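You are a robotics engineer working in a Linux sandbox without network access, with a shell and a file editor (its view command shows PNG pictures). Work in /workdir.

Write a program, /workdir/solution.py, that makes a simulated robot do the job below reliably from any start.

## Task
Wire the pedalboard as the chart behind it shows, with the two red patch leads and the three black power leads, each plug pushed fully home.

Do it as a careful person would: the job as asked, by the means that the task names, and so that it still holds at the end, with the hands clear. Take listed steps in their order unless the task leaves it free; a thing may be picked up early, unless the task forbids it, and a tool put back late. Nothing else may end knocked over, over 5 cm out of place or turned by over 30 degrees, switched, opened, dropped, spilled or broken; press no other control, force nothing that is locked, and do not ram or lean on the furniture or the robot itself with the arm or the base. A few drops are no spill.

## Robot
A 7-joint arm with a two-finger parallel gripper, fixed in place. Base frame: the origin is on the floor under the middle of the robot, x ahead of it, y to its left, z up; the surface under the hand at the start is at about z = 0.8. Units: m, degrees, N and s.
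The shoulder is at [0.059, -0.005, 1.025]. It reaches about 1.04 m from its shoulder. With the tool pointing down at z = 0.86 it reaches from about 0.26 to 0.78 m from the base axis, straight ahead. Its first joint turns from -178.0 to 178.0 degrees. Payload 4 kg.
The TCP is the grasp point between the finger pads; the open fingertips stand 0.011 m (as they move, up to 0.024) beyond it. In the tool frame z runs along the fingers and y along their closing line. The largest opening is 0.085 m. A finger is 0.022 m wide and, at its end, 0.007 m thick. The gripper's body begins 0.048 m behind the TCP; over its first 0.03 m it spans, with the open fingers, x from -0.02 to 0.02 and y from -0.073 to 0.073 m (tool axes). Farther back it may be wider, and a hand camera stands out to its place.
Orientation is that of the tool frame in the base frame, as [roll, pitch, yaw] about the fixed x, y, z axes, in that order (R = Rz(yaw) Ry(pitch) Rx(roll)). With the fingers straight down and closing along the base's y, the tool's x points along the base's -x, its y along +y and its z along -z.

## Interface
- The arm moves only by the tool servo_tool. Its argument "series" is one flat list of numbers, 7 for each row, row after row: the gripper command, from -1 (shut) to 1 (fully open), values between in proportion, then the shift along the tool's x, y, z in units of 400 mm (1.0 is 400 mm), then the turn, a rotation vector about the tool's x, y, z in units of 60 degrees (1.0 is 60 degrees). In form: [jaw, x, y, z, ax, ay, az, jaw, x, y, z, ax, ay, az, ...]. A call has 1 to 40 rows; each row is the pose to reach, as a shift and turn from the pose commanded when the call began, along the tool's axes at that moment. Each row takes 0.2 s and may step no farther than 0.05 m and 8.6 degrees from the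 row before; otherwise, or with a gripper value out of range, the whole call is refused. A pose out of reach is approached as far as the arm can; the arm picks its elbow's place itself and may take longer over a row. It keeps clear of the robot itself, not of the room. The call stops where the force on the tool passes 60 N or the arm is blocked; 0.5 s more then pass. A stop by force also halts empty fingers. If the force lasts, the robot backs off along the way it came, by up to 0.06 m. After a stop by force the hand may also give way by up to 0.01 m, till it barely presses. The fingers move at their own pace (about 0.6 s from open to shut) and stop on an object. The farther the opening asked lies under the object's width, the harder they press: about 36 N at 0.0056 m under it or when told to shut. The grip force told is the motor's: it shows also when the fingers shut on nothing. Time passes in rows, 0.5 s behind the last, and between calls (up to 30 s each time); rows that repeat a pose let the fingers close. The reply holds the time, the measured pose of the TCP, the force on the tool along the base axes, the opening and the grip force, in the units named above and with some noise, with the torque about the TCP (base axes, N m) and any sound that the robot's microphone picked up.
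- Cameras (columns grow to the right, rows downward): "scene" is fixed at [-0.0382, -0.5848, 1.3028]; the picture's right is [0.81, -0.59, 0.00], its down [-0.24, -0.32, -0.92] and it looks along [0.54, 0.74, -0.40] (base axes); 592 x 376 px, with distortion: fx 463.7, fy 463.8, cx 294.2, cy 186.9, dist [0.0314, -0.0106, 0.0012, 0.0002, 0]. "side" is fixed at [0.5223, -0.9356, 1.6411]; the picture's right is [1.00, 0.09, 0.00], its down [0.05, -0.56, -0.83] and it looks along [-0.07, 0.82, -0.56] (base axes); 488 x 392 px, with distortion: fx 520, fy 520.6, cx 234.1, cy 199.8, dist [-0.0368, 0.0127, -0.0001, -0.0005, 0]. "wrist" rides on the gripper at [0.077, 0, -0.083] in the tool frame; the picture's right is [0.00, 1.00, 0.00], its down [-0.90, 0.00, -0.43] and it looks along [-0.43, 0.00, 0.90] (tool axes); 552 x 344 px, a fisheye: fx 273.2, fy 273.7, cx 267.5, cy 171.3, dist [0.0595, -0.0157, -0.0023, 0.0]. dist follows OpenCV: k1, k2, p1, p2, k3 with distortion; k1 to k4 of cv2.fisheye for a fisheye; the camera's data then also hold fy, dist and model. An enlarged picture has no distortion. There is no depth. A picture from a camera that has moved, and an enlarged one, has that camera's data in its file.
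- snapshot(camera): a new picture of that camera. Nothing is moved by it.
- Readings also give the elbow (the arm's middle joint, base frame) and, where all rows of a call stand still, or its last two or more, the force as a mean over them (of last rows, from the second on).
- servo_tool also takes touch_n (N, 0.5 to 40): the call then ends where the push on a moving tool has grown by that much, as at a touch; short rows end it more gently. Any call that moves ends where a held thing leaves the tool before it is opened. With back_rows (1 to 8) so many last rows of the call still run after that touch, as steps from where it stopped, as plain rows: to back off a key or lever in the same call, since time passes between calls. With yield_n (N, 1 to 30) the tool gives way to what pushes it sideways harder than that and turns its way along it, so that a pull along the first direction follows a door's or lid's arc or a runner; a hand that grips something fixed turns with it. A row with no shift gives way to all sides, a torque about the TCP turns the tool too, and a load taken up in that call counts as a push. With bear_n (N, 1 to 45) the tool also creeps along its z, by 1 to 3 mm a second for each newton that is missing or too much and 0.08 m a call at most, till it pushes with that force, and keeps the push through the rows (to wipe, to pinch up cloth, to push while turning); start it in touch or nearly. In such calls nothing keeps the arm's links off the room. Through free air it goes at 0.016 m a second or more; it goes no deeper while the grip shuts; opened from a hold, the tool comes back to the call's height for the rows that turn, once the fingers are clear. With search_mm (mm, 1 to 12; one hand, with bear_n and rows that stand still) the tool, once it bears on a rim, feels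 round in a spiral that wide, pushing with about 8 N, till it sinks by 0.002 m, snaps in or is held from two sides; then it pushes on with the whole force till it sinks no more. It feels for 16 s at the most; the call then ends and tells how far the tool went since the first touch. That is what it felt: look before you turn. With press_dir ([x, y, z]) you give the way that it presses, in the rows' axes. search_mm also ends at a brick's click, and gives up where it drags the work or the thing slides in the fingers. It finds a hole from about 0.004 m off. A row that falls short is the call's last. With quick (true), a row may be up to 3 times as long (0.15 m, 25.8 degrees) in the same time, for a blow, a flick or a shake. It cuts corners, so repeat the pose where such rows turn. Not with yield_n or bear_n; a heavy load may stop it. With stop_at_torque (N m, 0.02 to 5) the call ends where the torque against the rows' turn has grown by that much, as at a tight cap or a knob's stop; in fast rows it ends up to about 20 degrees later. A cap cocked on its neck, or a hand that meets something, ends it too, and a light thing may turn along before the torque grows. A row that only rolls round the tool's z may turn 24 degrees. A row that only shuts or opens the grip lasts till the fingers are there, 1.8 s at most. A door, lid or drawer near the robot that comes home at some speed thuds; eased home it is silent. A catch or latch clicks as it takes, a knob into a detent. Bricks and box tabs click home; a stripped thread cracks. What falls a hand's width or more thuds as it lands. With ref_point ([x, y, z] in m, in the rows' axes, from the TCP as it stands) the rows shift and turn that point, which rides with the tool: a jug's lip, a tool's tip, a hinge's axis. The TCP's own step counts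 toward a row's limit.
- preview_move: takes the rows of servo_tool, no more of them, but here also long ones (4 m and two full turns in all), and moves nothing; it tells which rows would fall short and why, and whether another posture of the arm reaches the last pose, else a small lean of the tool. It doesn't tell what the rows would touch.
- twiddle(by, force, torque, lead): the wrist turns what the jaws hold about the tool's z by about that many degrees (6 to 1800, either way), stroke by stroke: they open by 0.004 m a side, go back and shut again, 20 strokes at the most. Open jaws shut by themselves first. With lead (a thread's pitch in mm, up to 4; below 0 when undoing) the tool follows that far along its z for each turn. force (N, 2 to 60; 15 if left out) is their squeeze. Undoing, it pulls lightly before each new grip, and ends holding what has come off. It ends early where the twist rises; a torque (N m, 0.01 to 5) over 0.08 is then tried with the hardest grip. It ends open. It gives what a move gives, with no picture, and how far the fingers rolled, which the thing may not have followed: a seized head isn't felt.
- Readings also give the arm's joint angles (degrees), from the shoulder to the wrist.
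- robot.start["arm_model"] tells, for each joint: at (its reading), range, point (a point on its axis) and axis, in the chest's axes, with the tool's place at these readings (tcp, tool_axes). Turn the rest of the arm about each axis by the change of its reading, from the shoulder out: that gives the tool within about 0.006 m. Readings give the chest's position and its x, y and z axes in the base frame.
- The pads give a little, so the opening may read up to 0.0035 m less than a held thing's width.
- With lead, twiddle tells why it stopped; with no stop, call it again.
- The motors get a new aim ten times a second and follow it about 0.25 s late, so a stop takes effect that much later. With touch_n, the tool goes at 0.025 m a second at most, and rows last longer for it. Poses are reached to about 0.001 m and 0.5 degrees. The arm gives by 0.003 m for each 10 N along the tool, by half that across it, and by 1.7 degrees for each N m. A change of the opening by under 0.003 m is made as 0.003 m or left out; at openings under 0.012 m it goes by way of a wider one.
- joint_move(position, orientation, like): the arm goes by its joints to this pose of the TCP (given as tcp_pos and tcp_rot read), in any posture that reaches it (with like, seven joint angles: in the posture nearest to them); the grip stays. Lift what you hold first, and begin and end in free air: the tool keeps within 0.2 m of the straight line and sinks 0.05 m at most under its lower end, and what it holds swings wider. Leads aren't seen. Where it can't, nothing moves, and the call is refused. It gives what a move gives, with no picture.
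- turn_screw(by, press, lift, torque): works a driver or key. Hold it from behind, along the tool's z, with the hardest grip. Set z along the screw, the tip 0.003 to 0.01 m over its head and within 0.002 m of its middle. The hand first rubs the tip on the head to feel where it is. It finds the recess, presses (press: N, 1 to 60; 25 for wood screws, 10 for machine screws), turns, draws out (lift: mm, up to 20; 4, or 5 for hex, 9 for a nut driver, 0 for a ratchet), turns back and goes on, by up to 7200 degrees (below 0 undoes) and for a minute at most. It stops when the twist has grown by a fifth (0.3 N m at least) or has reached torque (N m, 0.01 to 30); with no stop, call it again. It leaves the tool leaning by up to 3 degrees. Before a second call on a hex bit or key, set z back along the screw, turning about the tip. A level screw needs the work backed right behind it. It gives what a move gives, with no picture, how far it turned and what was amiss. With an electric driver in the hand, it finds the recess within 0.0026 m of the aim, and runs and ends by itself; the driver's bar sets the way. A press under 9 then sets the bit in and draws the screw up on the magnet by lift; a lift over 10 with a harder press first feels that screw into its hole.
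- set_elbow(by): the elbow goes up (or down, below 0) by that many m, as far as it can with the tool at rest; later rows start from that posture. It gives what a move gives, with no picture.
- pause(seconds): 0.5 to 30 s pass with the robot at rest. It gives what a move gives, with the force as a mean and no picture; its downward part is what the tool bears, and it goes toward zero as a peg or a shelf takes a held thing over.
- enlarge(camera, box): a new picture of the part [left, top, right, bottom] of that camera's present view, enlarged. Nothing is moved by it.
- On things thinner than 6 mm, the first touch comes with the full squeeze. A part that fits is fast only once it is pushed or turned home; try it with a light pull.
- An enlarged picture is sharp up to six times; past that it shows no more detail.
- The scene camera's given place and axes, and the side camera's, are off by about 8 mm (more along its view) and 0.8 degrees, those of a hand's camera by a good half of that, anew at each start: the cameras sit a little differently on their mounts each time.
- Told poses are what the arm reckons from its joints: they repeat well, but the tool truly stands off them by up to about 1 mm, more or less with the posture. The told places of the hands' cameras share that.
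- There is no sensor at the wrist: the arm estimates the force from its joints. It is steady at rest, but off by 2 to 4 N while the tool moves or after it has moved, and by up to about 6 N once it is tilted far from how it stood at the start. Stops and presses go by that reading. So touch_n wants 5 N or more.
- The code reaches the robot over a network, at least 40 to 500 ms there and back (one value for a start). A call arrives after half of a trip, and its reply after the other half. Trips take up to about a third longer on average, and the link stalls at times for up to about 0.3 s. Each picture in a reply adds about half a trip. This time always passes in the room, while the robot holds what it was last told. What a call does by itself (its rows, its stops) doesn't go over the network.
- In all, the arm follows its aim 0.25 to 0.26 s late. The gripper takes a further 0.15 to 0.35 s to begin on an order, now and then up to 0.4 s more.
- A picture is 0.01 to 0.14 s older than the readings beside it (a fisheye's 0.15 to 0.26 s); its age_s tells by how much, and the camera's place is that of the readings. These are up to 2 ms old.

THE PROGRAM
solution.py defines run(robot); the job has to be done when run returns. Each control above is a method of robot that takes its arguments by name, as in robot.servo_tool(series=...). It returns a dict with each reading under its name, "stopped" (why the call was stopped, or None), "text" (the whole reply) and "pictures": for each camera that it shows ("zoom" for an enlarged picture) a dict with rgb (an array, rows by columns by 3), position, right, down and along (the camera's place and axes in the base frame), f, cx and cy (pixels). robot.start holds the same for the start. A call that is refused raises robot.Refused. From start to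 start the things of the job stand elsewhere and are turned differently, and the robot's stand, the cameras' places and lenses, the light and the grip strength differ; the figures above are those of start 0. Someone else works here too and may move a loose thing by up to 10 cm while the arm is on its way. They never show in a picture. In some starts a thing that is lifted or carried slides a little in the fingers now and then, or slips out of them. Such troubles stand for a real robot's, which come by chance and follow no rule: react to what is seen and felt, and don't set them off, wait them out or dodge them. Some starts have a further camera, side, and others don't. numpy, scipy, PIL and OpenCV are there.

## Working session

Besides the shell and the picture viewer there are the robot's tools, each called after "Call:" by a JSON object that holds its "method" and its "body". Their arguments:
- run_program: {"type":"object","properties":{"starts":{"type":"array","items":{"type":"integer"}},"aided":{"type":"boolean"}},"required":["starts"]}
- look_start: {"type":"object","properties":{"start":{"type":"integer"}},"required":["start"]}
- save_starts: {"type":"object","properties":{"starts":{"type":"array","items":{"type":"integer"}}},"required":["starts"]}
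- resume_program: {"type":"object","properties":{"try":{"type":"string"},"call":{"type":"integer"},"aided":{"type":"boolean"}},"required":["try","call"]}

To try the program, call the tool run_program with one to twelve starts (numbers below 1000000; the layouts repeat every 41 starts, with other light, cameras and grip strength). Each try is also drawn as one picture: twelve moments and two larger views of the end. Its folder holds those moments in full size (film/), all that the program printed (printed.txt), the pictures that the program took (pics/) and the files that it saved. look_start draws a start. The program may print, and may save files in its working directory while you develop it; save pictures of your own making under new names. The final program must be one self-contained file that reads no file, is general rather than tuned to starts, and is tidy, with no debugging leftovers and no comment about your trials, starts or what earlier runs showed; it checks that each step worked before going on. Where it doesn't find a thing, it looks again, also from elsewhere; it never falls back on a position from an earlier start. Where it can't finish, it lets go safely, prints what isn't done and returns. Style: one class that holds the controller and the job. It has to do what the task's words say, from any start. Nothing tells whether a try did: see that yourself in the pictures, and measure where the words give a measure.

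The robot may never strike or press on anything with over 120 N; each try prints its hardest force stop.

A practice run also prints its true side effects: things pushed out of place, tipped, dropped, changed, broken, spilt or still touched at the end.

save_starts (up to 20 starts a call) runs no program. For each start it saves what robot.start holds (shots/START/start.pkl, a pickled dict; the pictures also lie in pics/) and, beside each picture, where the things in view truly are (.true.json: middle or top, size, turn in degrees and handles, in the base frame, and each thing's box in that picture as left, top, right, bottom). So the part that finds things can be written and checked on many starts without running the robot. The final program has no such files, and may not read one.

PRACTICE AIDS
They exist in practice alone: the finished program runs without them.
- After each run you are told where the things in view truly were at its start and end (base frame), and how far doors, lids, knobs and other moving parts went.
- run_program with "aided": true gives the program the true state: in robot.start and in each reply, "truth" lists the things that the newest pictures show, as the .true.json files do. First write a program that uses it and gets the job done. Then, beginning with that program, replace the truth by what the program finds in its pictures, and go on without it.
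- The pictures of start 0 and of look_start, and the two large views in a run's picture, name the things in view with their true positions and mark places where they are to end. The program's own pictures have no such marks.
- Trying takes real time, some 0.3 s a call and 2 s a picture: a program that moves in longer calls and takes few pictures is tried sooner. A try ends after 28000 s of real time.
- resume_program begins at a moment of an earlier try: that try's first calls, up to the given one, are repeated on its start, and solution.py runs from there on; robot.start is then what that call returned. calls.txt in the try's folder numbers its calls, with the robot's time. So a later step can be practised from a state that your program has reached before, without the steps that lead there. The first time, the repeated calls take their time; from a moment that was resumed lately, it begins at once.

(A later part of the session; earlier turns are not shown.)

View /workdir/tmp/a.png

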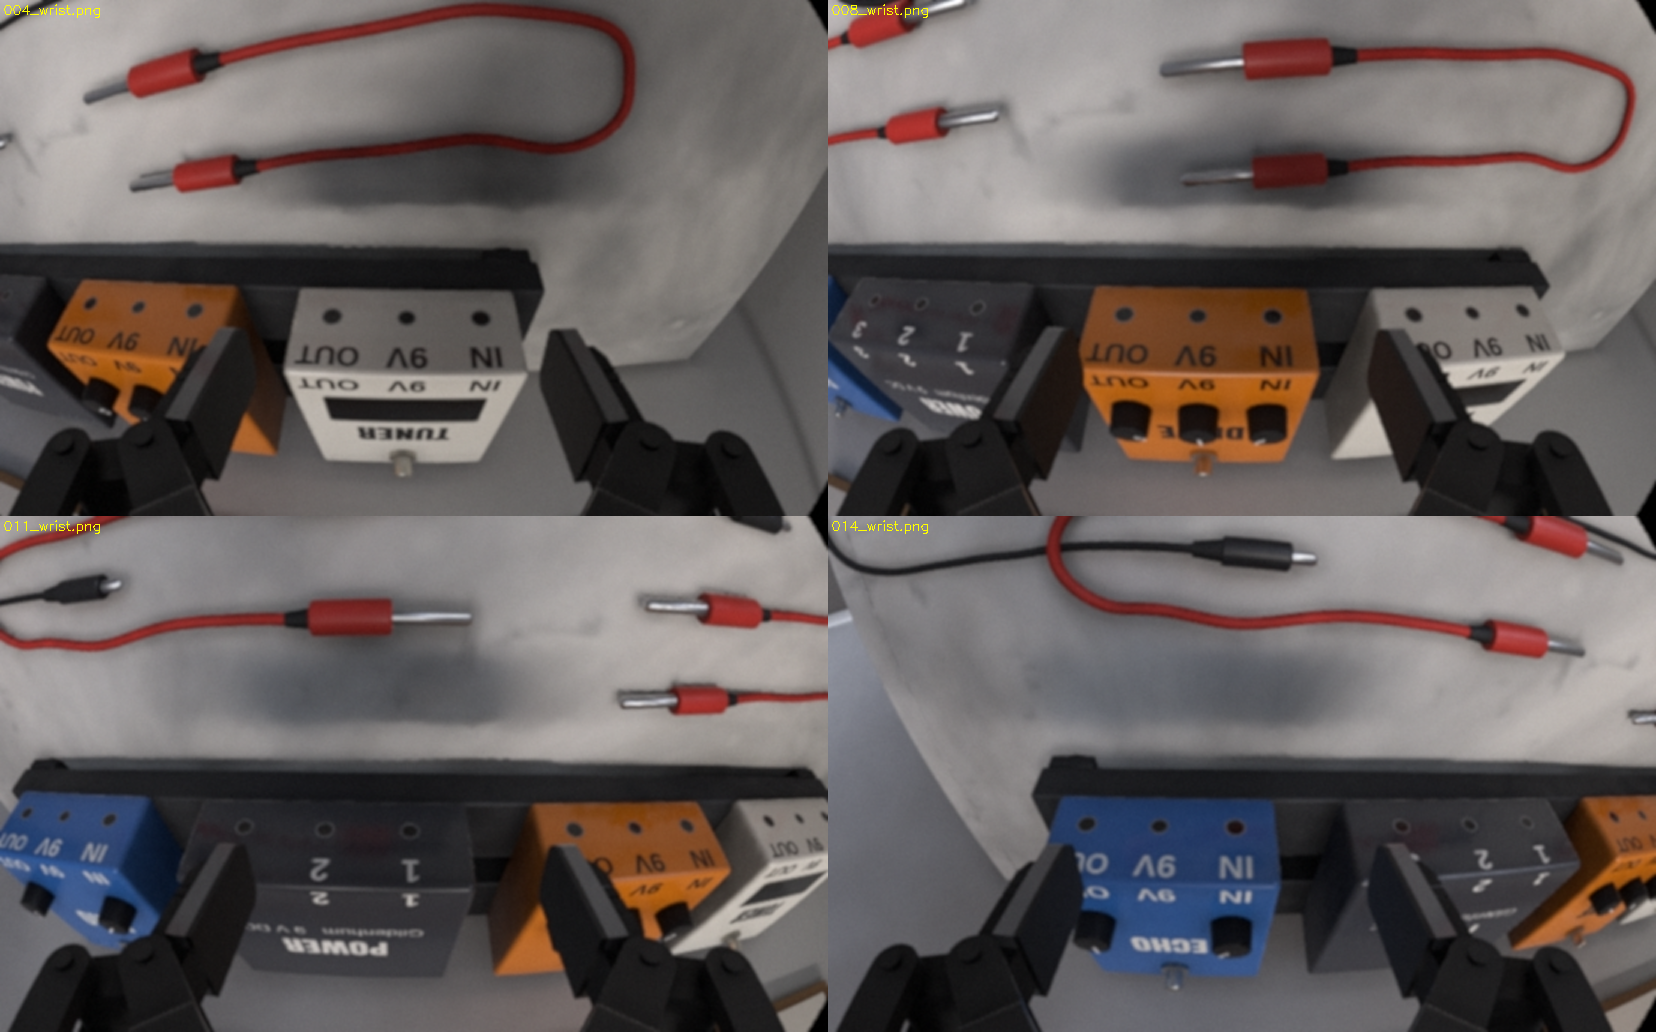

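View /workdir/tmp/b.png

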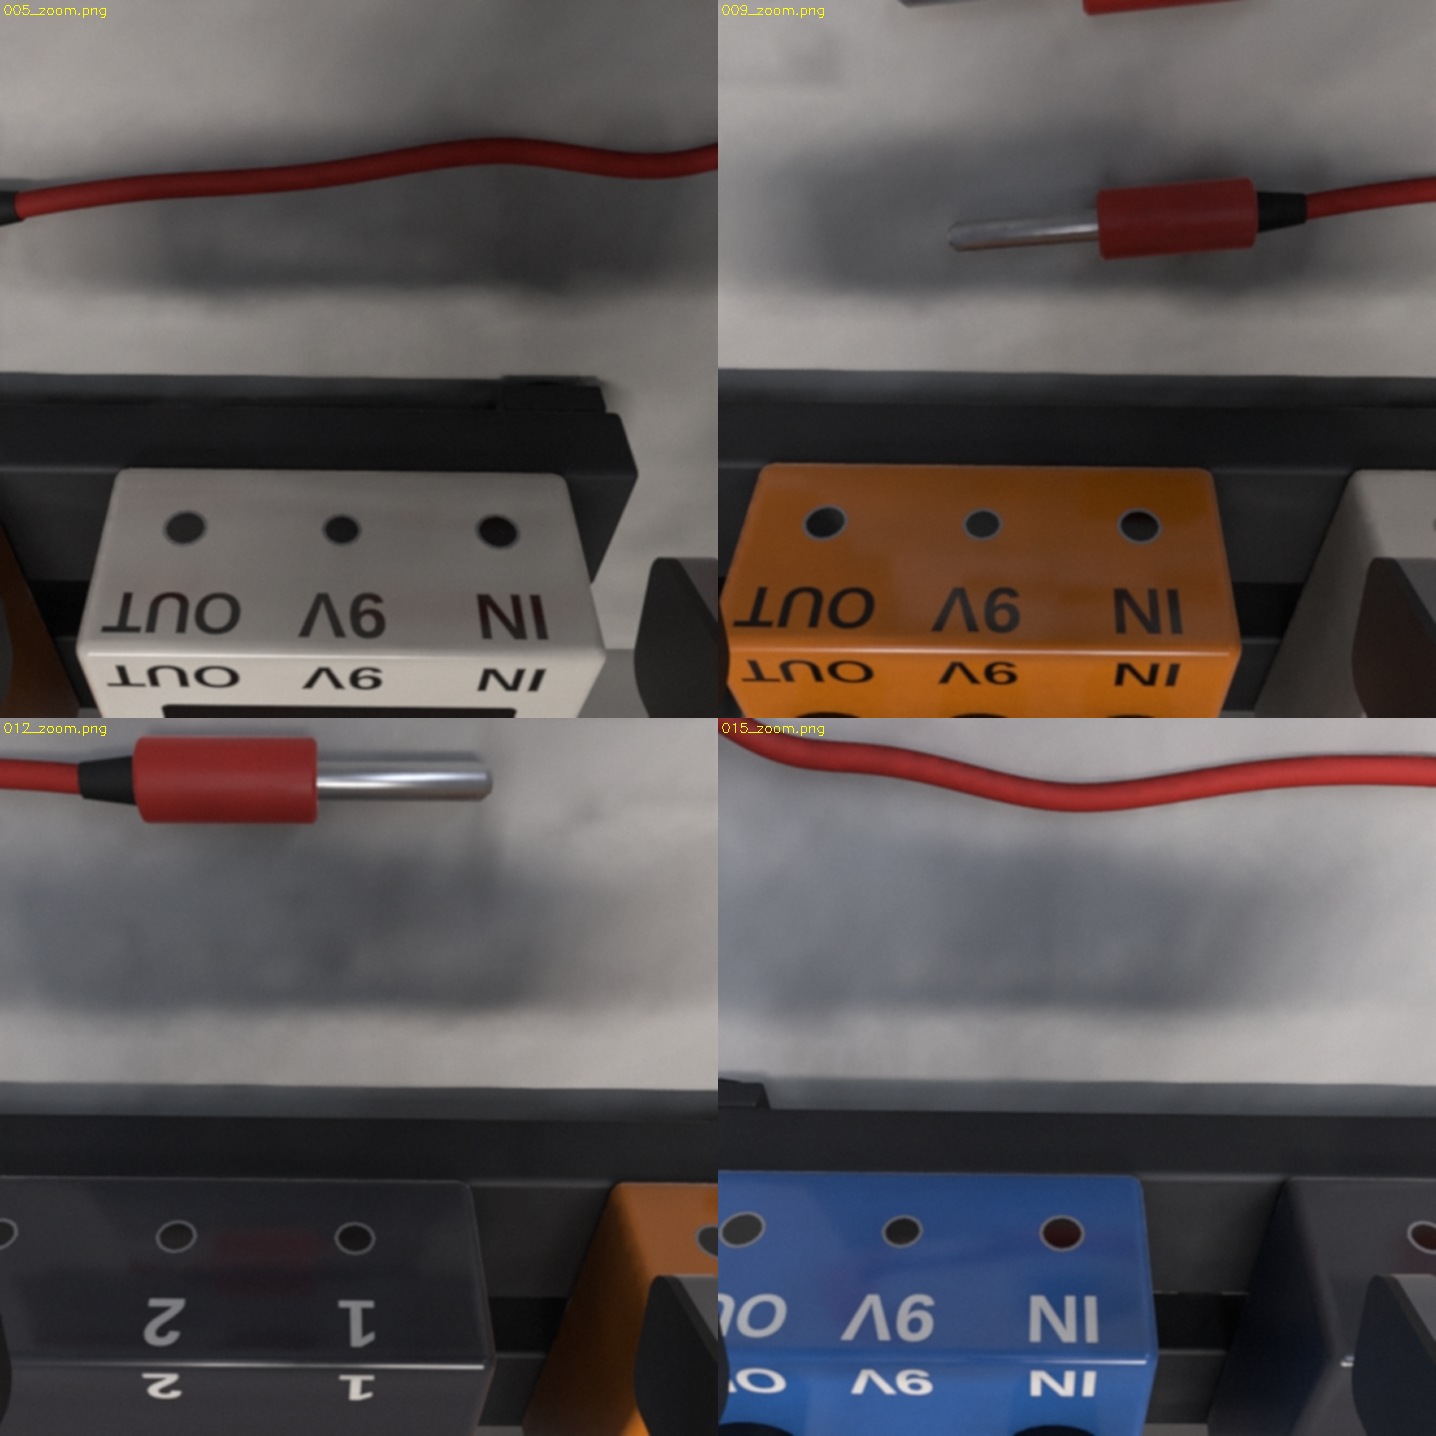

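```bash
cd /workdir && cat > kin.py <<'E'
import numpy as np,pickle
from scipy.spatial.transform import Rotation as Rot
from scipy.optimize import least_squares
def toolR(yaw, tilt=0.0):
    R0=np.array([[-1,0,0],[0,1,0],[0,0,-1.]])
    return Rot.from_euler('z',yaw,degrees=True).as_matrix()@Rot.from_euler('y',-tilt,degrees=True).as_matrix()@R0
class Arm:
    def __init__(s,st):
        m=st['arm_model']; s.m=m; s.c=np.array(st['chest position'])
    def fk(s,q):
        m=s.m; R=np.eye(3); t=np.zeros(3); pts=[]
        for a,p,q0,qi in zip(m['axis'],m['point'],m['at'],q):
            a=np.array(a)/np.linalg.norm(a);p=np.array(p)
            pts.append(R@p+t+s.c)
            Ri=Rot.from_rotvec(a*np.radians(qi-q0)).as_matrix()
            t=t+R@(p-Ri@p); R=R@Ri
        return R@np.array(m['tcp'])+t+s.c, R@np.array(m['tool_axes']).T, pts
    def ik(s,p,R,q0,fix=None):
        def f(q):
            a,b,_=s.fk(q)
            e=np.r_[(a-p)*1000,Rot.from_matrix(b@R.T).as_rotvec()*300,(q-q0)*0.002]
            if fix: e=np.r_[e,q[fix[0]]-fix[1]]
            return e
        r=least_squares(f,np.array(q0,float)); return r.x,np.linalg.norm(r.fun[:6])
if __name__=='__main__':
    np.set_printoptions(precision=3,suppress=True)
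    st=pickle.load(open('shots/0/start.pkl','rb')); A=Arm(st)
    print(A.fk([74.9, 40.1, 63.0, 104.3, -42.1, 42.0, -175.7])[:2])
    for p in [(0.55,0.25,0.86),(0.55,-0.2,0.86),(0.33,0,0.825),(0.7,0.2,0.86),(0.75,0.1,0.86),(0.3,0,1.15),(0.45,0,1.05)]:
        for tilt in (0,20,40):
            q,e=A.ik(np.array(p),toolR(0,tilt),[0,20,0,90,160,-70,0],fix=(4,160))
            print(p,tilt,q.round(0),round(e,2),A.fk(q)[2][3])
    import json,glob
    for s in range(40):
        d=pickle.load(open(f'shots/{s}/start.pkl','rb')); print(s,d['joint angles'])
E
python3 kin.py
```

```text
(array([0.52 , 0.251, 0.9  ]), array([[-0.941,  0.002,  0.34 ],
       [ 0.001,  1.   , -0.003],
       [-0.34 , -0.003, -0.941]]))
(0.55, 0.25, 0.86) 0 [ 41.  44.  25.  80. 160. -60. -12.] 0.0 [0.285 0.188 1.327]
(0.55, 0.25, 0.86) 20 [ 55.  37.  34. 102. 160. -30. -14.] 0.0 [0.212 0.207 1.358]
(0.55, 0.25, 0.86) 40 [ 69.  39.  41. 119. 160.   2. -22.] 0.0 [0.161 0.25  1.348]
(0.55, -0.2, 0.86) 0 [ -7.  41.  26.  85. 160. -58.  38.] 0.0 [ 0.338 -0.041  1.338]
(0.55, -0.2, 0.86) 20 [-28.  32.  -1. 106. 160. -26.  44.] 0.0 [ 0.252 -0.109  1.383]
(0.55, -0.2, 0.86) 40 [-65.  40. -43. 122. 160.   9.  58.] 0.0 [ 0.168 -0.246  1.349]
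(0.33, 0, 0.825) 0 [ 20.  20.  25. 137. 160. -26.  22.] 0.0 [0.202 0.045 1.418]
(0.33, 0, 0.825) 20 [-11.  18. -13. 155. 160.  13.  19.] 0.0 [ 0.183 -0.029  1.426]
(0.33, 0, 0.825) 40 [ -0.  62. -20. 179. 160.  99.   1.] 18.4 [ 0.429 -0.009  1.227]
(0.7, 0.2, 0.86) 0 [ 24.  60.  23.  43. 160. -79.  -9.] 0.0 [0.396 0.147 1.231]
(0.7, 0.2, 0.86) 20 [ 35.  48.  27.  76. 160. -41.  -6.] 0.0 [0.322 0.173 1.305]
(0.7, 0.2, 0.86) 40 [ 42.  44.  27.  99. 160.  -4.  -8.] 0.0 [0.285 0.192 1.325]
(0.75, 0.1, 0.86) 0 [ 13.  66.  22.  30. 160. -86.  -2.] 0.0 [0.437 0.081 1.193]
(0.75, 0.1, 0.86) 20 [ 20.  50.  22.  70. 160. -43.   4.] 0.0 [0.365 0.108 1.294]
(0.75, 0.1, 0.86) 40 [ 20.  44.  14.  95. 160.  -3.   6.] 0.0 [0.337 0.096 1.327]
(0.3, 0, 1.15) 0 [ -90.  -26.  -51.   95.  160. -101.   38.] 0.0 [0.053 0.186 1.402]
(0.3, 0, 1.15) 20 [-50. -29. -20. 108. 160. -82.  31.] 0.0 [-0.075  0.154  1.392]
(0.3, 0, 1.15) 40 [-28. -41.  -4. 123. 160. -62.  27.] 0.0 [-0.186  0.122  1.344]
(0.45, 0, 1.05) 0 [ 52.  21.  72.  94. 160. -80.  23.] 0.0 [0.163 0.115 1.416]
(0.45, 0, 1.05) 20 [-96. -12. -81. 110. 160. -54.  23.] 0.0 [0.059 0.092 1.436]
(0.45, 0, 1.05) 40 [-28. -12. -22. 130. 160. -23.  21.] 0.0 [-0.023  0.037  1.436]
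0 [-15.5, 0.5, 4.6, 88.1, -0.3, 91.4, -159.9]
1 [-51.2, 14.0, -88.6, 82.6, 14.2, 96.7, 144.2]
2 [45.2, 2.4, -1.2, 87.2, 0.2, 90.3, 133.8]
3 [-12.4, 10.6, 28.7, 79.7, -5.1, 90.9, -139.4]
4 [72.9, 5.6, -1.2, 83.3, 0.1, 91.1, 105.8]
5 [98.3, 9.2, -0.1, 84.7, 0.0, 86.1, 81.5]
6 [43.7, 2.3, -1.2, 87.4, 0.0, 90.2, 135.0]
7 [62.8, 4.4, -1.0, 89.7, 0.0, 85.9, 116.2]
8 [58.6, 14.9, 5.2, 78.7, -1.4, 86.5, 126.5]
9 [-9.5, 13.7, 30.7, 83.9, -7.0, 84.2, -139.7]
10 [23.2, 2.0, -11.2, 82.8, 0.3, 95.3, 145.7]
11 [109.9, -28.1, 70.2, 91.1, 26.7, 98.2, 142.0]
12 [15.2, 1.4, -12.5, 89.5, 0.3, 89.2, 152.3]
13 [114.8, -17.4, 76.6, 85.2, 17.2, 98.5, 143.8]
14 [-1.0, 26.8, -37.6, 66.4, 16.0, 91.8, 147.0]
15 [90.7, 8.0, -0.9, 83.2, 0.1, 88.7, 88.4]
16 [-38.2, 22.3, -63.9, 82.7, 20.0, 87.2, 155.0]
17 [-52.3, 15.1, 1.3, 83.1, -0.3, 81.8, -126.4]
18 [75.3, 5.3, 6.0, 77.6, -0.6, 97.1, 110.5]
19 [110.5, -27.4, 71.2, 92.9, 26.0, 95.8, 141.3]
20 [-22.3, 19.0, -54.8, 78.2, 15.4, 90.3, 149.1]
21 [96.8, 9.1, -0.4, 73.9, 0.1, 96.9, 82.7]
22 [42.6, 15.3, 0.1, 72.5, -0.1, 92.2, 137.5]
23 [-6.2, 13.2, 30.7, 80.6, -6.7, 88.0, -143.5]
24 [43.3, 25.8, 0.9, 65.4, -0.4, 88.8, 137.5]
25 [65.4, 4.6, 2.1, 77.9, -0.1, 97.6, 116.7]
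26 [59.8, 13.4, 1.9, 76.3, -0.4, 90.3, 121.9]
27 [-5.6, 17.0, -43.0, 80.7, 11.6, 86.8, 143.2]
28 [113.7, -23.6, 72.4, 85.3, 22.9, 101.2, 141.9]
29 [43.0, 14.4, -0.9, 66.9, 0.2, 98.8, 136.1]
30 [89.9, 7.9, 0.3, 79.2, -0.1, 93.0, 90.5]
31 [82.2, 6.7, 0.1, 84.8, 0.0, 88.4, 97.9]
32 [-3.8, 16.7, -42.2, 77.3, 11.2, 90.1, 142.8]
33 [48.8, 16.2, 0.1, 64.4, -0.1, 99.3, 131.2]
34 [83.7, 6.0, 9.2, 76.8, -1.0, 97.3, 105.2]
35 [-9.3, 30.3, -46.4, 65.8, 21.4, 92.0, 147.9]
36 [88.3, 7.4, 0.0, 83.1, 0.0, 89.4, 91.6]
37 [133.3, -41.3, 84.8, 79.6, 42.1, 101.2, 139.7]
38 [63.4, 4.3, -0.2, 86.3, 0.0, 89.3, 116.5]
39 [41.2, 21.3, 0.4, 66.8, -0.1, 91.8, 139.1]
```

```bash
cd /workdir && cat > devbase.py <<'E'
import numpy as np, pickle, time, cv2
from scipy.spatial.transform import Rotation as Rot

def pose(r):
    return np.array(r['tcp_pos']), Rot.from_euler('xyz', r['tcp_rot'], degrees=True).as_matrix()

def toolR(yaw, tilt=0.0):
    R0=np.array([[-1,0,0],[0,1,0],[0,0,-1.]])
    return Rot.from_euler('z',yaw,degrees=True).as_matrix()@Rot.from_euler('y',-tilt,degrees=True).as_matrix()@R0
def brief(r):
    return ' '.join(f"{k}={r.get(k)}" for k in ('time','tcp_pos','tcp_rot','force','moment','opening','gripper_force','joint angles','elbow','stopped'))+' '+str({k:v for k,v in r.items() if k not in ('time','tcp_pos','tcp_rot','force','moment','opening','gripper_force','joint angles','elbow','stopped','text','truth','pictures','chest position','chest axes','arm_model')})
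class C:
    def __init__(s,robot):
        s.robot=robot; s.last=robot.start; s.p,s.R=pose(robot.start); s.g=1.0; s.n=0
    def move(s,p,R,g=None,step=0.04,astep=8.0,hold=0,**kw):
        if g is not None: s.g=g
        d=s.R.T@(np.array(p)-s.p); rv=Rot.from_matrix(s.R.T@R).as_rotvec(degrees=True)
        n=max(1,int(np.ceil(max(np.linalg.norm(d)/step,np.linalg.norm(rv)/astep))))
        rows=[]
        for i in list(range(1,n+1))+[n]*hold:
            rows+= [s.g]+list(d*i/n/0.4)+list(rv*i/n/60)
        r=s.robot.servo_tool(series=[float(x) for x in rows],**kw)
        print('move',np.round(p,4),brief(r))
        s.p,s.R=np.array(p,float),R; s.last=r
        if r['stopped'] or kw: s.p,s.R=pose(r); print(r['text'])
        return r
    def jm(s,p,R,like):
        try:
            r=s.robot.joint_move(position=[float(x) for x in p],orientation=[float(x) for x in Rot.from_matrix(R).as_euler('xyz',degrees=True)],like=[float(x) for x in like])
        except s.robot.Refused as e:
            print('refused',e); return None
        print('jm',brief(r)); s.p,s.R=np.array(p,float),R; s.last=r
        return r
    def save(s,r,name):
        pickle.dump(r,open(name+'.pkl','wb'))
    def snap(s,name,cam='wrist',box=None):
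        if box is None: r=s.robot.snapshot(camera=cam)
        else: r=s.robot.enlarge(camera=cam,box=box)
        r=dict(r); r['reading']={k:v for k,v in s.last.items() if k not in('pictures',)}; r['cmd']=(s.p,s.R); s.save(r,name); return r
E
cat devbase.py > solution.py; cat >> solution.py <<'E'
def run(robot):
    c=C(robot)
    r=c.jm([0.40,0.0,1.12],toolR(0,0),[-20,15,-20,90,-160,-80,0])
    if r is None:
        c.move([0.40,0.0,1.15],toolR(0,0))
        c.move([0.50,0.0,1.15],toolR(0,45))
        c.move([0.52,0.0,1.12],toolR(0,50))
        q=c.last['joint angles']
        r=c.jm(c.p,c.R,q[:4]+[q[4]-180*np.sign(q[4]),-q[5],q[6]-180*np.sign(q[6])])
        c.move([0.40,0.0,1.12],toolR(0,0))
    for p,y in [((0.45,0.25,0.95),0),((0.45,0.25,0.95),90),((0.45,0.25,0.95),0),((0.45,0.25,0.95),-120),((0.45,0,0.95),0),((0.33,0,0.9),0),((0.45,-0.2,0.95),0),((0.45,-0.2,0.95),120),((0.45,0,0.95),0)]:
        c.move(p,toolR(y))
E
```

```text
(no output)
```

Call:
{"method": "run_program", "body": {"starts": [0], "aided": true}}

```text
start 0: the program ran to its end; ended at 51 s after 15 calls; force stops 0; side effects: none; picture: runs/004_start0/film.png
truly, at the start (base frame, m): red patch lead middle [0.482, 0.27, 0.803]; patch plug middle [0.47, 0.152, 0.807], turned 105.0 degrees; patch plug middle [0.518, 0.156, 0.807], turned 175.0 degrees; red patch lead middle [0.461, -0.103, 0.804]; patch plug middle [0.438, 0.015, 0.807], turned 178.0 degrees; patch plug middle [0.486, 0.014, 0.807], turned 179.0 degrees; black power lead middle [0.339, 0.38, 0.802]; power plug middle [0.338, 0.268, 0.805], turned -179.0 degrees; power plug middle [0.384, 0.278, 0.805], turned 107.0 degrees; black power lead middle [0.404, 0.05, 0.802]; power plug middle [0.378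, 0.157, 0.805], turned 176.0 degrees; power plug middle [0.426, 0.16, 0.805], turned 14.0 degrees; black power lead middle [0.43, -0.216, 0.802]; power plug middle [0.414, -0.105, 0.805], turned 166.0 degrees; power plug middle [0.462, -0.109, 0.805], turned 5.0 degrees; pedalboard middle [0.619, 0.053, 0.845], turned -91.0 degrees
truly, at the end (base frame, m): red patch lead middle [0.482, 0.27, 0.803]; patch plug middle [0.47, 0.152, 0.807], turned 105.0 degrees; patch plug middle [0.518, 0.156, 0.807], turned 175.0 degrees; red patch lead middle [0.461, -0.103, 0.804]; patch plug middle [0.438, 0.015, 0.807], turned 178.0 degrees; patch plug middle [0.486, 0.014, 0.807], turned 179.0 degrees; black power lead middle [0.339, 0.38, 0.802]; power plug middle [0.338, 0.268, 0.805], turned -179.0 degrees; power plug middle [0.384, 0.278, 0.805], turned 107.0 degrees; black power lead middle [0.404, 0.05, 0.802]; power plug middle [0.378, 0.157, 0.805], turned 176.0 degrees; power plug middle [0.426, 0.16, 0.805], turned 14.0 degrees; black power lead middle [0.43, -0.216, 0.802]; power plug middle [0.414, -0.105, 0.805], turned 166.0 degrees; power plug middle [0.462, -0.109, 0.805], turned 5.0 degrees; pedalboard middle [0.619, 0.053, 0.845], turned -91.0 degrees
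w=[0.151, 0.2431, 1.356] stopped=None {"joints allow a turn about the tool's z of": [290.0, -110.0]}
move [0.45 0.25 0.95] time=30.4 tcp_pos=[0.4505, 0.2501, 0.9503] tcp_rot=[-179.9, 0.0, 179.9] force=[0.4, 1.1, 0.7] moment=[-0.02, 0.0, 0.06] opening=0.0853 gripper_force=0.0 joint angles=[76.9, 49.7, 85.7, 92.7, 130.4, -85.0, 12.3] elbow=[0.1441, 0.3141, 1.2921] stopped=None {"joints allow a turn about the tool's z of": [200.0, -200.0]}
move [0.45 0.25 0.95] time=34.0 tcp_pos=[0.45, 0.2501, 0.9497] tcp_rot=[180.0, 0.1, 59.7] force=[-0.6, -1.0, 0.4] moment=[0.14, -0.18, -0.07] opening=0.0853 gripper_force=0.1 joint angles=[76.4, 63.0, 102.7, 92.8, 118.1, -100.0, -98.3] elbow=[0.1611, 0.3639, 1.21] stopped=None {"joints allow a turn about the tool's z of": [80.0, -320.0]}
move [0.45 0.   0.95] time=37.8 tcp_pos=[0.4496, 0.0001, 0.9498] tcp_rot=[179.9, -0.3, -179.9] force=[-0.8, 1.0, 0.5] moment=[0.01, -0.08, 0.1] opening=0.0853 gripper_force=0.1 joint angles=[50.8, 33.4, 77.6, 106.5, 145.1, -69.8, 38.2] elbow=[0.2181, 0.177, 1.3729] stopped=None {"joints allow a turn about the tool's z of": [240.0, -170.0]}
move [0.33 0.   0.9 ] time=40.0 tcp_pos=[0.3309, -0.0002, 0.9003] tcp_rot=[179.9, -0.1, 179.8] force=[0.0, 0.3, -0.2] moment=[-0.06, -0.2, 0.01] opening=0.0853 gripper_force=0.1 joint angles=[66.1, 25.7, 88.6, 131.1, 147.2, -53.3, 43.4] elbow=[0.1471, 0.1672, 1.4009] stopped=None {"joints allow a turn about the tool's z of": [270.0, -160.0]}
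move [ 0.45 -0.2   0.95] time=42.6 tcp_pos=[0.4502, -0.1996, 0.95] tcp_rot=[179.9, 0.0, 179.9] force=[0.5, 1.0, 1.0] moment=[-0.16, -0.09, -0.12] opening=0.0853 gripper_force=0.1 joint angles=[15.6, 35.7, 68.7, 97.7, 145.0, -71.5, 61.2] elbow=[0.3039, 0.0579, 1.3632] stopped=None {"joints allow a turn about the tool's z of": [260.0, -140.0]}
move [ 0.45 -0.2   0.95] time=46.3 tcp_pos=[0.4502, -0.1998, 0.9498] tcp_rot=[179.8, 0.1, -60.2] force=[-0.7, -1.2, -0.3] moment=[0.0, -0.28, 0.05] opening=0.0853 gripper_force=0.0 joint angles=[-1.5, 25.5, 36.9, 97.0, 163.4, -63.3, 163.1] elbow=[0.2441, -0.011, 1.4031] stopped=None {"joints allow a turn about the tool's z of": [360.0, -20.0]}
move [0.45 0.   0.95] time=50.8 tcp_pos=[0.4494, 0.0, 0.9495] tcp_rot=[-180.0, 0.1, -179.9] force=[-0.2, -0.2, 0.7] moment=[-0.01, -0.15, 0.18] opening=0.0853 gripper_force=0.1 joint angles=[49.0, 29.7, 71.9, 106.8, 149.0, -66.5, 33.8] elbow=[0.2081, 0.1552, 1.3869] stopped=None {"joints allow a turn about the tool's z of": [240.0, -170.0]}
```

```bash
cd /workdir && cut -c1-400 runs/004_start0/printed.txt
```

```text
refused it found no way there; nothing moved
move [0.4  0.   1.15] time=2.9 tcp_pos=[0.4006, 0.0002, 1.1508] tcp_rot=[179.8, 0.0, -180.0] force=[-0.4, -0.8, 1.0] moment=[0.19, -0.24, -0.04] opening=0.0853 gripper_force=0.0 joint angles=[50.1, 3.7, 55.3, 84.9, -3.2, 92.9, -175.1] elbow=[0.087, 0.0201, 1.444] stopped=None {"joints allow a turn about the tool's z of": [0.0, -350.0]}
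move [0.5  0.   1.15] time=7.1 tcp_pos=[0.5, -0.0002, 1.1503] tcp_rot=[179.9, 44.8, 179.6] force=[-0.5, -0.2, -0.7] moment=[0.18, -0.39, 0.12] opening=0.0853 gripper_force=0.1 joint angles=[101.3, 27.3, 136.3, 115.3, -52.6, 53.3, -127.7] elbow=[0.0369, 0.1961, 1.3969] stopped=None {"joints allow a turn about the tool's z of": [60.0, -10.0]}
move [0.52 0.   1.12] time=8.1 tcp_pos=[0.5203, 0.0007, 1.1198] tcp_rot=[179.9, 49.8, 179.9] force=[0.8, 0.5, -0.2] moment=[0.03, -0.18, 0.17] opening=0.0853 gripper_force=0.1 joint angles=[102.8, 23.9, 131.3, 123.0, -63.5, 39.8, -117.1] elbow=[0.0371, 0.174, 1.4081] stopped=None {"joints allow a turn about the tool's z of": [60.0, -40.0]}
jm time=18.2 tcp_pos=[0.5206, 0.0003, 1.12] tcp_rot=[180.0, 49.9, 179.8] force=[0.7, 1.4, 0.4] moment=[0.01, -0.17, 0.02] opening=0.0853 gripper_force=0.0 joint angles=[100.6, 25.2, 130.6, 123.0, 115.2, -41.4, 63.8] elbow=[0.0421, 0.183, 1.403] stopped=None {}
move [0.4  0.   1.12] time=20.3 tcp_pos=[0.4, 0.0001, 1.1199] tcp_rot=[-180.0, 0.1, 179.8] force=[-0.1, 0.3, 1.1] moment=[0.07, 0.01, 0.01] opening=0.0853 gripper_force=0.1 joint angles=[70.7, 24.0, 103.6, 91.0, 156.5, -94.5, 32.0] elbow=[0.131, 0.163, 1.407] stopped=None {"joints allow a turn about the tool's z of": [230.0, -160.0]}
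move [0.45 0.25 0.95] time=23.4 tcp_pos=[0.4502, 0.2493, 0.9508] tcp_rot=[-180.0, 0.0, 179.7] force=[0.1, 0.4, 0.8] moment=[0.06, -0.15, 0.15] opening=0.0853 gripper_force=0.2 joint angles=[77.0, 49.5, 85.8, 93.0, 130.4, -84.8, 12.3] elbow=[0.1439, 0.3131, 1.2928] stopped=None {"joints allow a turn about the tool's z of": [200.0, -200.0]}
move [0.45 0.25 0.95] time=27.2 tcp_pos=[0.4493, 0.2502, 0.9495] tcp_rot=[-180.0, 0.2, -90.0] force=[0.3, 0.0, 0.8] moment=[-0.02, -0.04, 0.16] opening=0.0853 gripper_force=0.0 joint angles=[71.5, 37.2, 64.8, 93.0, 144.9, -72.6, 89.7] elbow=[0.151, 0.2431, 1.356] stopped=None {"joints allow a turn about the tool's z of": [290.0, -110.0]}
move [0.45 0.25 0.95] time=30.4 tcp_pos=[0.4505, 0.2501, 0.9503] tcp_rot=[-179.9, 0.0, 179.9] force=[0.4, 1.1, 0.7] moment=[-0.02, 0.0, 0.06] opening=0.0853 gripper_force=0.0 joint angles=[76.9, 49.7, 85.7, 92.7, 130.4, -85.0, 12.3] elbow=[0.1441, 0.3141, 1.2921] stopped=None {"joints allow a turn about the tool's z of": [200.0, -200.0]}
move [0.45 0.25 0.95] time=34.0 tcp_pos=[0.45, 0.2501, 0.9497] tcp_rot=[180.0, 0.1, 59.7] force=[-0.6, -1.0, 0.4] moment=[0.14, -0.18, -0.07] opening=0.0853 gripper_force=0.1 joint angles=[76.4, 63.0, 102.7, 92.8, 118.1, -100.0, -98.3] elbow=[0.1611, 0.3639, 1.21] stopped=None {"joints allow a turn about the tool's z of": [80.0, -320.0]}
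move [0.45 0.   0.95] time=37.8 tcp_pos=[0.4496, 0.0001, 0.9498] tcp_rot=[179.9, -0.3, -179.9] force=[-0.8, 1.0, 0.5] moment=[0.01, -0.08, 0.1] opening=0.0853 gripper_force=0.1 joint angles=[50.8, 33.4, 77.6, 106.5, 145.1, -69.8, 38.2] elbow=[0.2181, 0.177, 1.3729] stopped=None {"joints allow a turn about the tool's z of": [240.0, -170.0]}
move [0.33 0.   0.9 ] time=40.0 tcp_pos=[0.3309, -0.0002, 0.9003] tcp_rot=[179.9, -0.1, 179.8] force=[0.0, 0.3, -0.2] moment=[-0.06, -0.2, 0.01] opening=0.0853 gripper_force=0.1 joint angles=[66.1, 25.7, 88.6, 131.1, 147.2, -53.3, 43.4] elbow=[0.1471, 0.1672, 1.4009] stopped=None {"joints allow a turn about the tool's z of": [270.0, -160.0]}
move [ 0.45 -0.2   0.95] time=42.6 tcp_pos=[0.4502, -0.1996, 0.95] tcp_rot=[179.9, 0.0, 179.9] force=[0.5, 1.0, 1.0] moment=[-0.16, -0.09, -0.12] opening=0.0853 gripper_force=0.1 joint angles=[15.6, 35.7, 68.7, 97.7, 145.0, -71.5, 61.2] elbow=[0.3039, 0.0579, 1.3632] stopped=None {"joints allow a turn about the tool's z of": [260.0, -140.0]}
move [ 0.45 -0.2   0.95] time=46.3 tcp_pos=[0.4502, -0.1998, 0.9498] tcp_rot=[179.8, 0.1, -60.2] force=[-0.7, -1.2, -0.3] moment=[0.0, -0.28, 0.05] opening=0.0853 gripper_force=0.0 joint angles=[-1.5, 25.5, 36.9, 97.0, 163.4, -63.3, 163.1] elbow=[0.2441, -0.011, 1.4031] stopped=None {"joints allow a turn about the tool's z of": [360.0, -20.0]}
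move [0.45 0.   0.95] time=50.8 tcp_pos=[0.4494, 0.0, 0.9495] tcp_rot=[-180.0, 0.1, -179.9] force=[-0.2, -0.2, 0.7] moment=[-0.01, -0.15, 0.18] opening=0.0853 gripper_force=0.1 joint angles=[49.0, 29.7, 71.9, 106.8, 149.0, -66.5, 33.8] elbow=[0.2081, 0.1552, 1.3869] stopped=None {"joints allow a turn about the tool's z of": [240.0, -170.0]}
```

View /workdir/runs/004_start0/film.png

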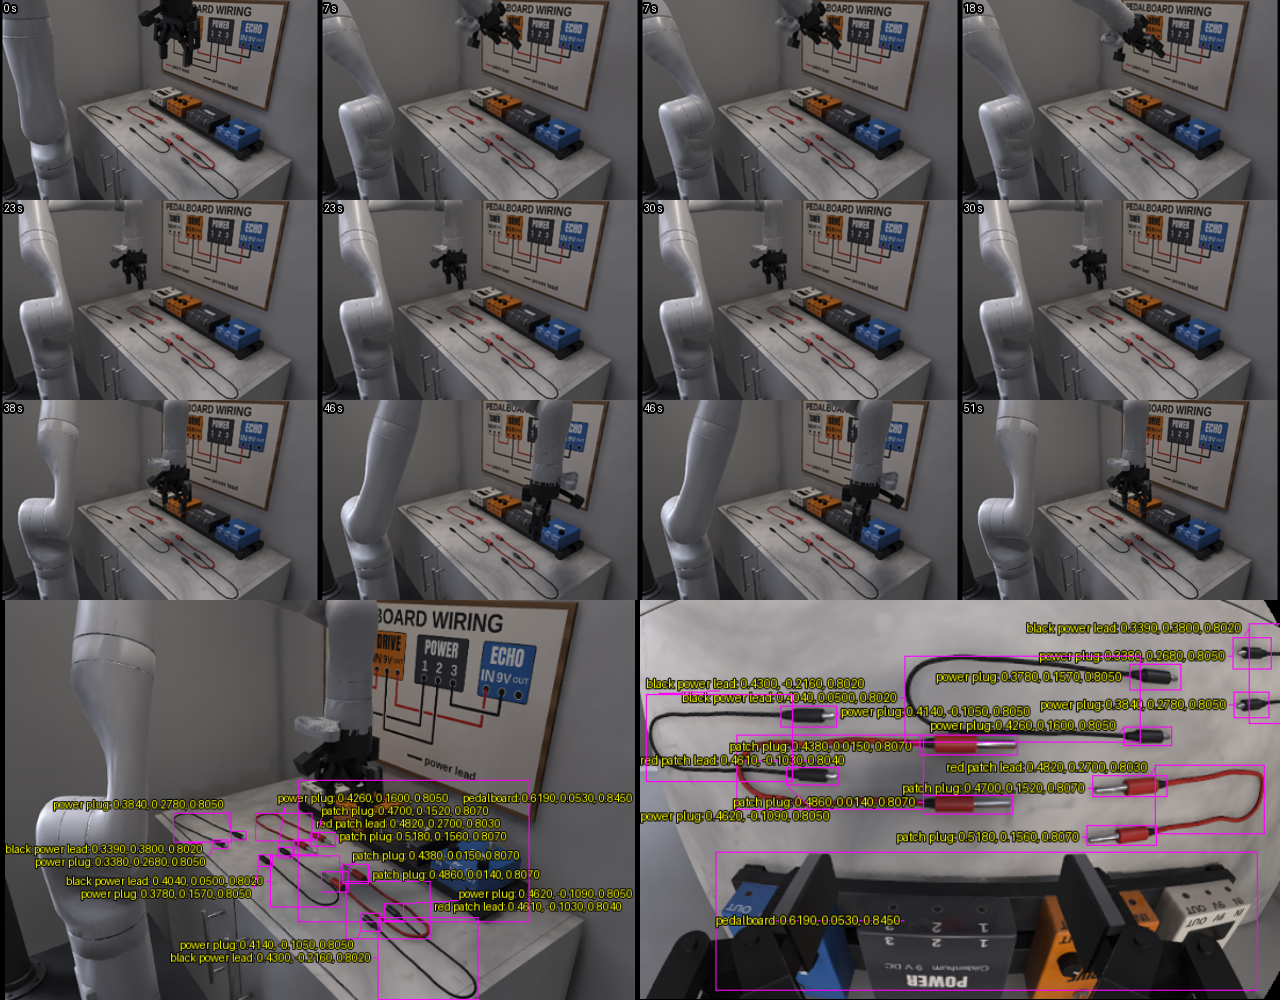

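```bash
cd /workdir && cat >> devbase.py <<'E'
def fk(st,q):
    m=st['arm_model']; R=np.eye(3); t=np.zeros(3); c=np.array(st['chest position'])
    for a,p,q0,qi in zip(m['axis'],m['point'],m['at'],q):
        a=np.array(a)/np.linalg.norm(a);p=np.array(p)
        Ri=Rot.from_rotvec(a*np.radians(qi-q0)).as_matrix()
        t=t+R@(p-Ri@p); R=R@Ri
    return R@np.array(m['tcp'])+t+c, R@np.array(m['tool_axes']).T
def jq(c,q):
    p,R=fk(c.robot.start,q); print('target',q,p.round(3),R[:,2].round(2))
    return c.jm(p,R,q)
E
python3 - <<'E'
from kin import *
np.set_printoptions(precision=3,suppress=True)
st=pickle.load(open('shots/0/start.pkl','rb')); A=Arm(st)
for q in [[0,0,0,90,0,90,160],[0,-15,0,135,0,25,160],[0,-20,0,135,0,25,160],[0,-25,0,135,0,25,160],[0,-25,0,135,-160,-25,0],[-20,5,-20,100,-160,-75,0]]:
    p,R,pts=A.fk(q); print(q,p,R[:,2],R[:,0],pts[3],pts[5])
E
```

```text
[0, 0, 0, 90, 0, 90, 160] [0.374 0.001 1.136] [ 0. -0. -1.] [-0.94   0.342 -0.   ] [ 0.06  -0.005  1.446] [0.374 0.001 1.446]
[0, -15, 0, 135, 0, 25, 160] [0.401 0.001 1.021] [ 0.574  0.    -0.819] [-0.77   0.342 -0.539] [-0.049 -0.005  1.431] [0.223 0.001 1.274]
[0, -20, 0, 135, 0, 25, 160] [0.4   0.001 1.05 ] [ 0.643  0.    -0.766] [-0.72   0.342 -0.604] [-0.084 -0.005  1.42 ] [0.201 0.001 1.287]
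[0, -25, 0, 135, 0, 25, 160] [0.396 0.001 1.08 ] [ 0.707  0.    -0.707] [-0.665  0.342 -0.665] [-0.118 -0.005  1.406] [0.177 0.001 1.299]
[0, -25, 0, 135, -160, -25, 0] [ 0.399 -0.044  1.088] [ 0.716 -0.145 -0.683] [-0.688 -0.31  -0.656] [-0.118 -0.005  1.406] [0.178 0.001 1.299]
[-20, 5, -20, 100, -160, -75, 0] [ 0.401 -0.103  1.07 ] [ 0.02  -0.302 -0.953] [-0.996 -0.088  0.007] [ 0.09  -0.017  1.444] [ 0.394 -0.009  1.365]
```

```bash
cd /workdir && cat devbase.py > solution.py; cat >> solution.py <<'E'
def run(robot):
    c=C(robot)
    q=robot.start['joint angles']; s=np.sign(q[6])
    jq(c,[0,-15,0,130,0,25,s*150])
    c.snap('chart0')
    jq(c,[0,-15,0,130,-160,-25,0])
    c.snap('chart1')
    c.move([0.45,0.05,1.15],toolR(0,45))
    c.snap('chart2')
    c.move([0.40,0.05,1.12],toolR(0,0))
    c.snap('top0')
    for k,y in enumerate([0.25,0.14,0.02,-0.12]):
        for j,(dx,dy,z,yaw,tilt) in enumerate([(0,0,0.91,0,0),(-0.02,0.04,0.90,-35,10),(-0.02,-0.04,0.90,35,10),(-0.03,0,0.88,0,25)]):
            c.move([0.52+dx,y+dy,z],toolR(yaw,tilt),hold=1)
            c.snap(f'w{k}{j}')
            c.snap(f'z{k}{j}',box=[170,150,370,300])
    c.move([0.45,0.05,1.0],toolR(0,0))
    for g in (1,0,-0.5,-0.7,-1):
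        c.move(c.p,c.R,g=g,hold=3)
        c.snap(f'g{g}')
    c.snap('gz',box=[200,170,340,330])
E
```

```text
(no output)
```

Call:
{"method": "run_program", "body": {"starts": [0], "aided": true}}

```text
start 0: the program ran to its end; ended at 76 s after 68 calls; force stops 0; side effects: none; picture: runs/005_start0/film.png
truly, at the start (base frame, m): red patch lead middle [0.482, 0.27, 0.803]; patch plug middle [0.47, 0.152, 0.807], turned 105.0 degrees; patch plug middle [0.518, 0.156, 0.807], turned 175.0 degrees; red patch lead middle [0.461, -0.103, 0.804]; patch plug middle [0.438, 0.015, 0.807], turned 178.0 degrees; patch plug middle [0.486, 0.014, 0.807], turned 179.0 degrees; black power lead middle [0.339, 0.38, 0.802]; power plug middle [0.338, 0.268, 0.805], turned -179.0 degrees; power plug middle [0.384, 0.278, 0.805], turned 107.0 degrees; black power lead middle [0.404, 0.05, 0.802]; power plug middle [0.378, 0.157, 0.805], turned 176.0 degrees; power plug middle [0.426, 0.16, 0.805], turned 14.0 degrees; black power lead middle [0.43, -0.216, 0.802]; power plug middle [0.414, -0.105, 0.805], turned 166.0 degrees; power plug middle [0.462, -0.109, 0.805], turned 5.0 degrees; pedalboard middle [0.619, 0.053, 0.845], turned -91.0 degrees
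truly, at the end (base frame, m): red patch lead middle [0.482, 0.27, 0.803]; patch plug middle [0.47, 0.152, 0.807], turned 105.0 degrees; patch plug middle [0.518, 0.156, 0.807], turned 175.0 degrees; red patch lead middle [0.461, -0.103, 0.804]; patch plug middle [0.438, 0.015, 0.807], turned 178.0 degrees; patch plug middle [0.486, 0.014, 0.807], turned 179.0 degrees; black power lead middle [0.339, 0.38, 0.802]; power plug middle [0.338, 0.268, 0.805], turned -179.0 degrees; power plug middle [0.384, 0.278, 0.805], turned 107.0 degrees; black power lead middle [0.404, 0.05, 0.802]; power plug middle [0.378, 0.157, 0.805], turned 176.0 degrees; power plug middle [0.426, 0.16, 0.805], turned 14.0 degrees; black power lead middle [0.43, -0.216, 0.802]; power plug middle [0.414, -0.105, 0.805], turned 166.0 degrees; power plug middle [0.462, -0.109, 0.805], turned 5.0 degrees; pedalboard middle [0.606, 0.062, 0.845], turned -94.0 degrees
asured one'}
time: 64.2
tcp_pos: [0.5593, -0.0799, 0.9106]
tcp_rot: [178.4, 14.6, -168.5]
force: [0.5, 0.1, 0.9]
moment: [0.17, -0.05, 0.34]
opening: 0.0853
gripper_force: 0.0
joint angles: [119.4, -57.1, 93.7, 102.7, -116.3, -66.4, -28.0]
elbow: [0.2431, -0.2992, 1.2589]
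joints allow a turn about the tool's z of: [190.0, -210.0]
chest position: [-0.0001, -0.0, 1.0249]
chest axes: [[1.0, 0.0001, 0.0], [-0.0001, 1.0, 0.0], [0.0, 0.0, 1.0]]
stopped in row 2: the held thing left the tool; the commanded pose is now the measured one
move [ 0.5593 -0.0799  0.9106] time=65.7 tcp_pos=[0.5595, -0.0804, 0.9106] tcp_rot=[178.5, 14.5, -168.5] force=[0.8, 1.0, 1.3] moment=[0.01, 0.03, 0.27] opening=0.0853 gripper_force=0.1 joint angles=[119.5, -57.0, 93.8, 102.6, -116.3, -66.4, -28.1] elbow=[0.243, -0.298, 1.2591] stopped=None {'mean force': [0.85, 1.0, 1.33], "joints allow a turn about the tool's z of": [190.0, -210.0]}
move [ 0.5593 -0.0799  0.9106] time=68.1 tcp_pos=[0.5595, -0.0824, 0.913] tcp_rot=[179.0, 14.5, -168.6] force=[-1.3, -2.1, 5.5] moment=[-0.16, -0.01, 0.13] opening=0.0436 gripper_force=2.5 joint angles=[119.5, -56.6, 93.8, 102.5, -116.2, -66.7, -28.1] elbow=[0.2419, -0.2971, 1.2608] stopped=None {'mean force': [-0.63, -1.08, 4.17], "joints allow a turn about the tool's z of": [190.0, -210.0]}
move [ 0.5593 -0.0799  0.9106] time=70.3 tcp_pos=[0.5597, -0.0802, 0.9105] tcp_rot=[178.2, 14.5, -168.8] force=[-0.2, -0.1, 0.5] moment=[-0.04, -0.02, 0.12] opening=0.0216 gripper_force=0.1 joint angles=[119.5, -57.1, 93.8, 102.5, -116.4, -66.4, -28.1] elbow=[0.2431, -0.2992, 1.259] stopped=None {'mean force': [-0.4, -0.53, 1.89], "joints allow a turn about the tool's z of": [190.0, -210.0]}
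move [ 0.5593 -0.0799  0.9106] time=72.5 tcp_pos=[0.5597, -0.0802, 0.9106] tcp_rot=[178.2, 14.5, -168.7] force=[-0.2, -0.1, 0.6] moment=[-0.05, -0.01, 0.11] opening=0.0124 gripper_force=0.1 joint angles=[119.5, -57.1, 93.8, 102.5, -116.4, -66.4, -28.1] elbow=[0.2431, -0.2992, 1.259] stopped=None {'mean force': [-0.2, -0.13, 0.6], "joints allow a turn about the tool's z of": [190.0, -210.0]}
move [ 0.5593 -0.0799  0.9106] time=74.7 tcp_pos=[0.5597, -0.0802, 0.9106] tcp_rot=[178.2, 14.5, -168.8] force=[-0.2, -0.1, 0.6] moment=[-0.05, -0.01, 0.11] opening=0.0 gripper_force=29.0 joint angles=[119.5, -57.1, 93.8, 102.5, -116.4, -66.4, -28.1] elbow=[0.2431, -0.2992, 1.259] stopped=None {'mean force': [-0.2, -0.16, 0.59], "joints allow a turn about the tool's z of": [190.0, -210.0]}
```

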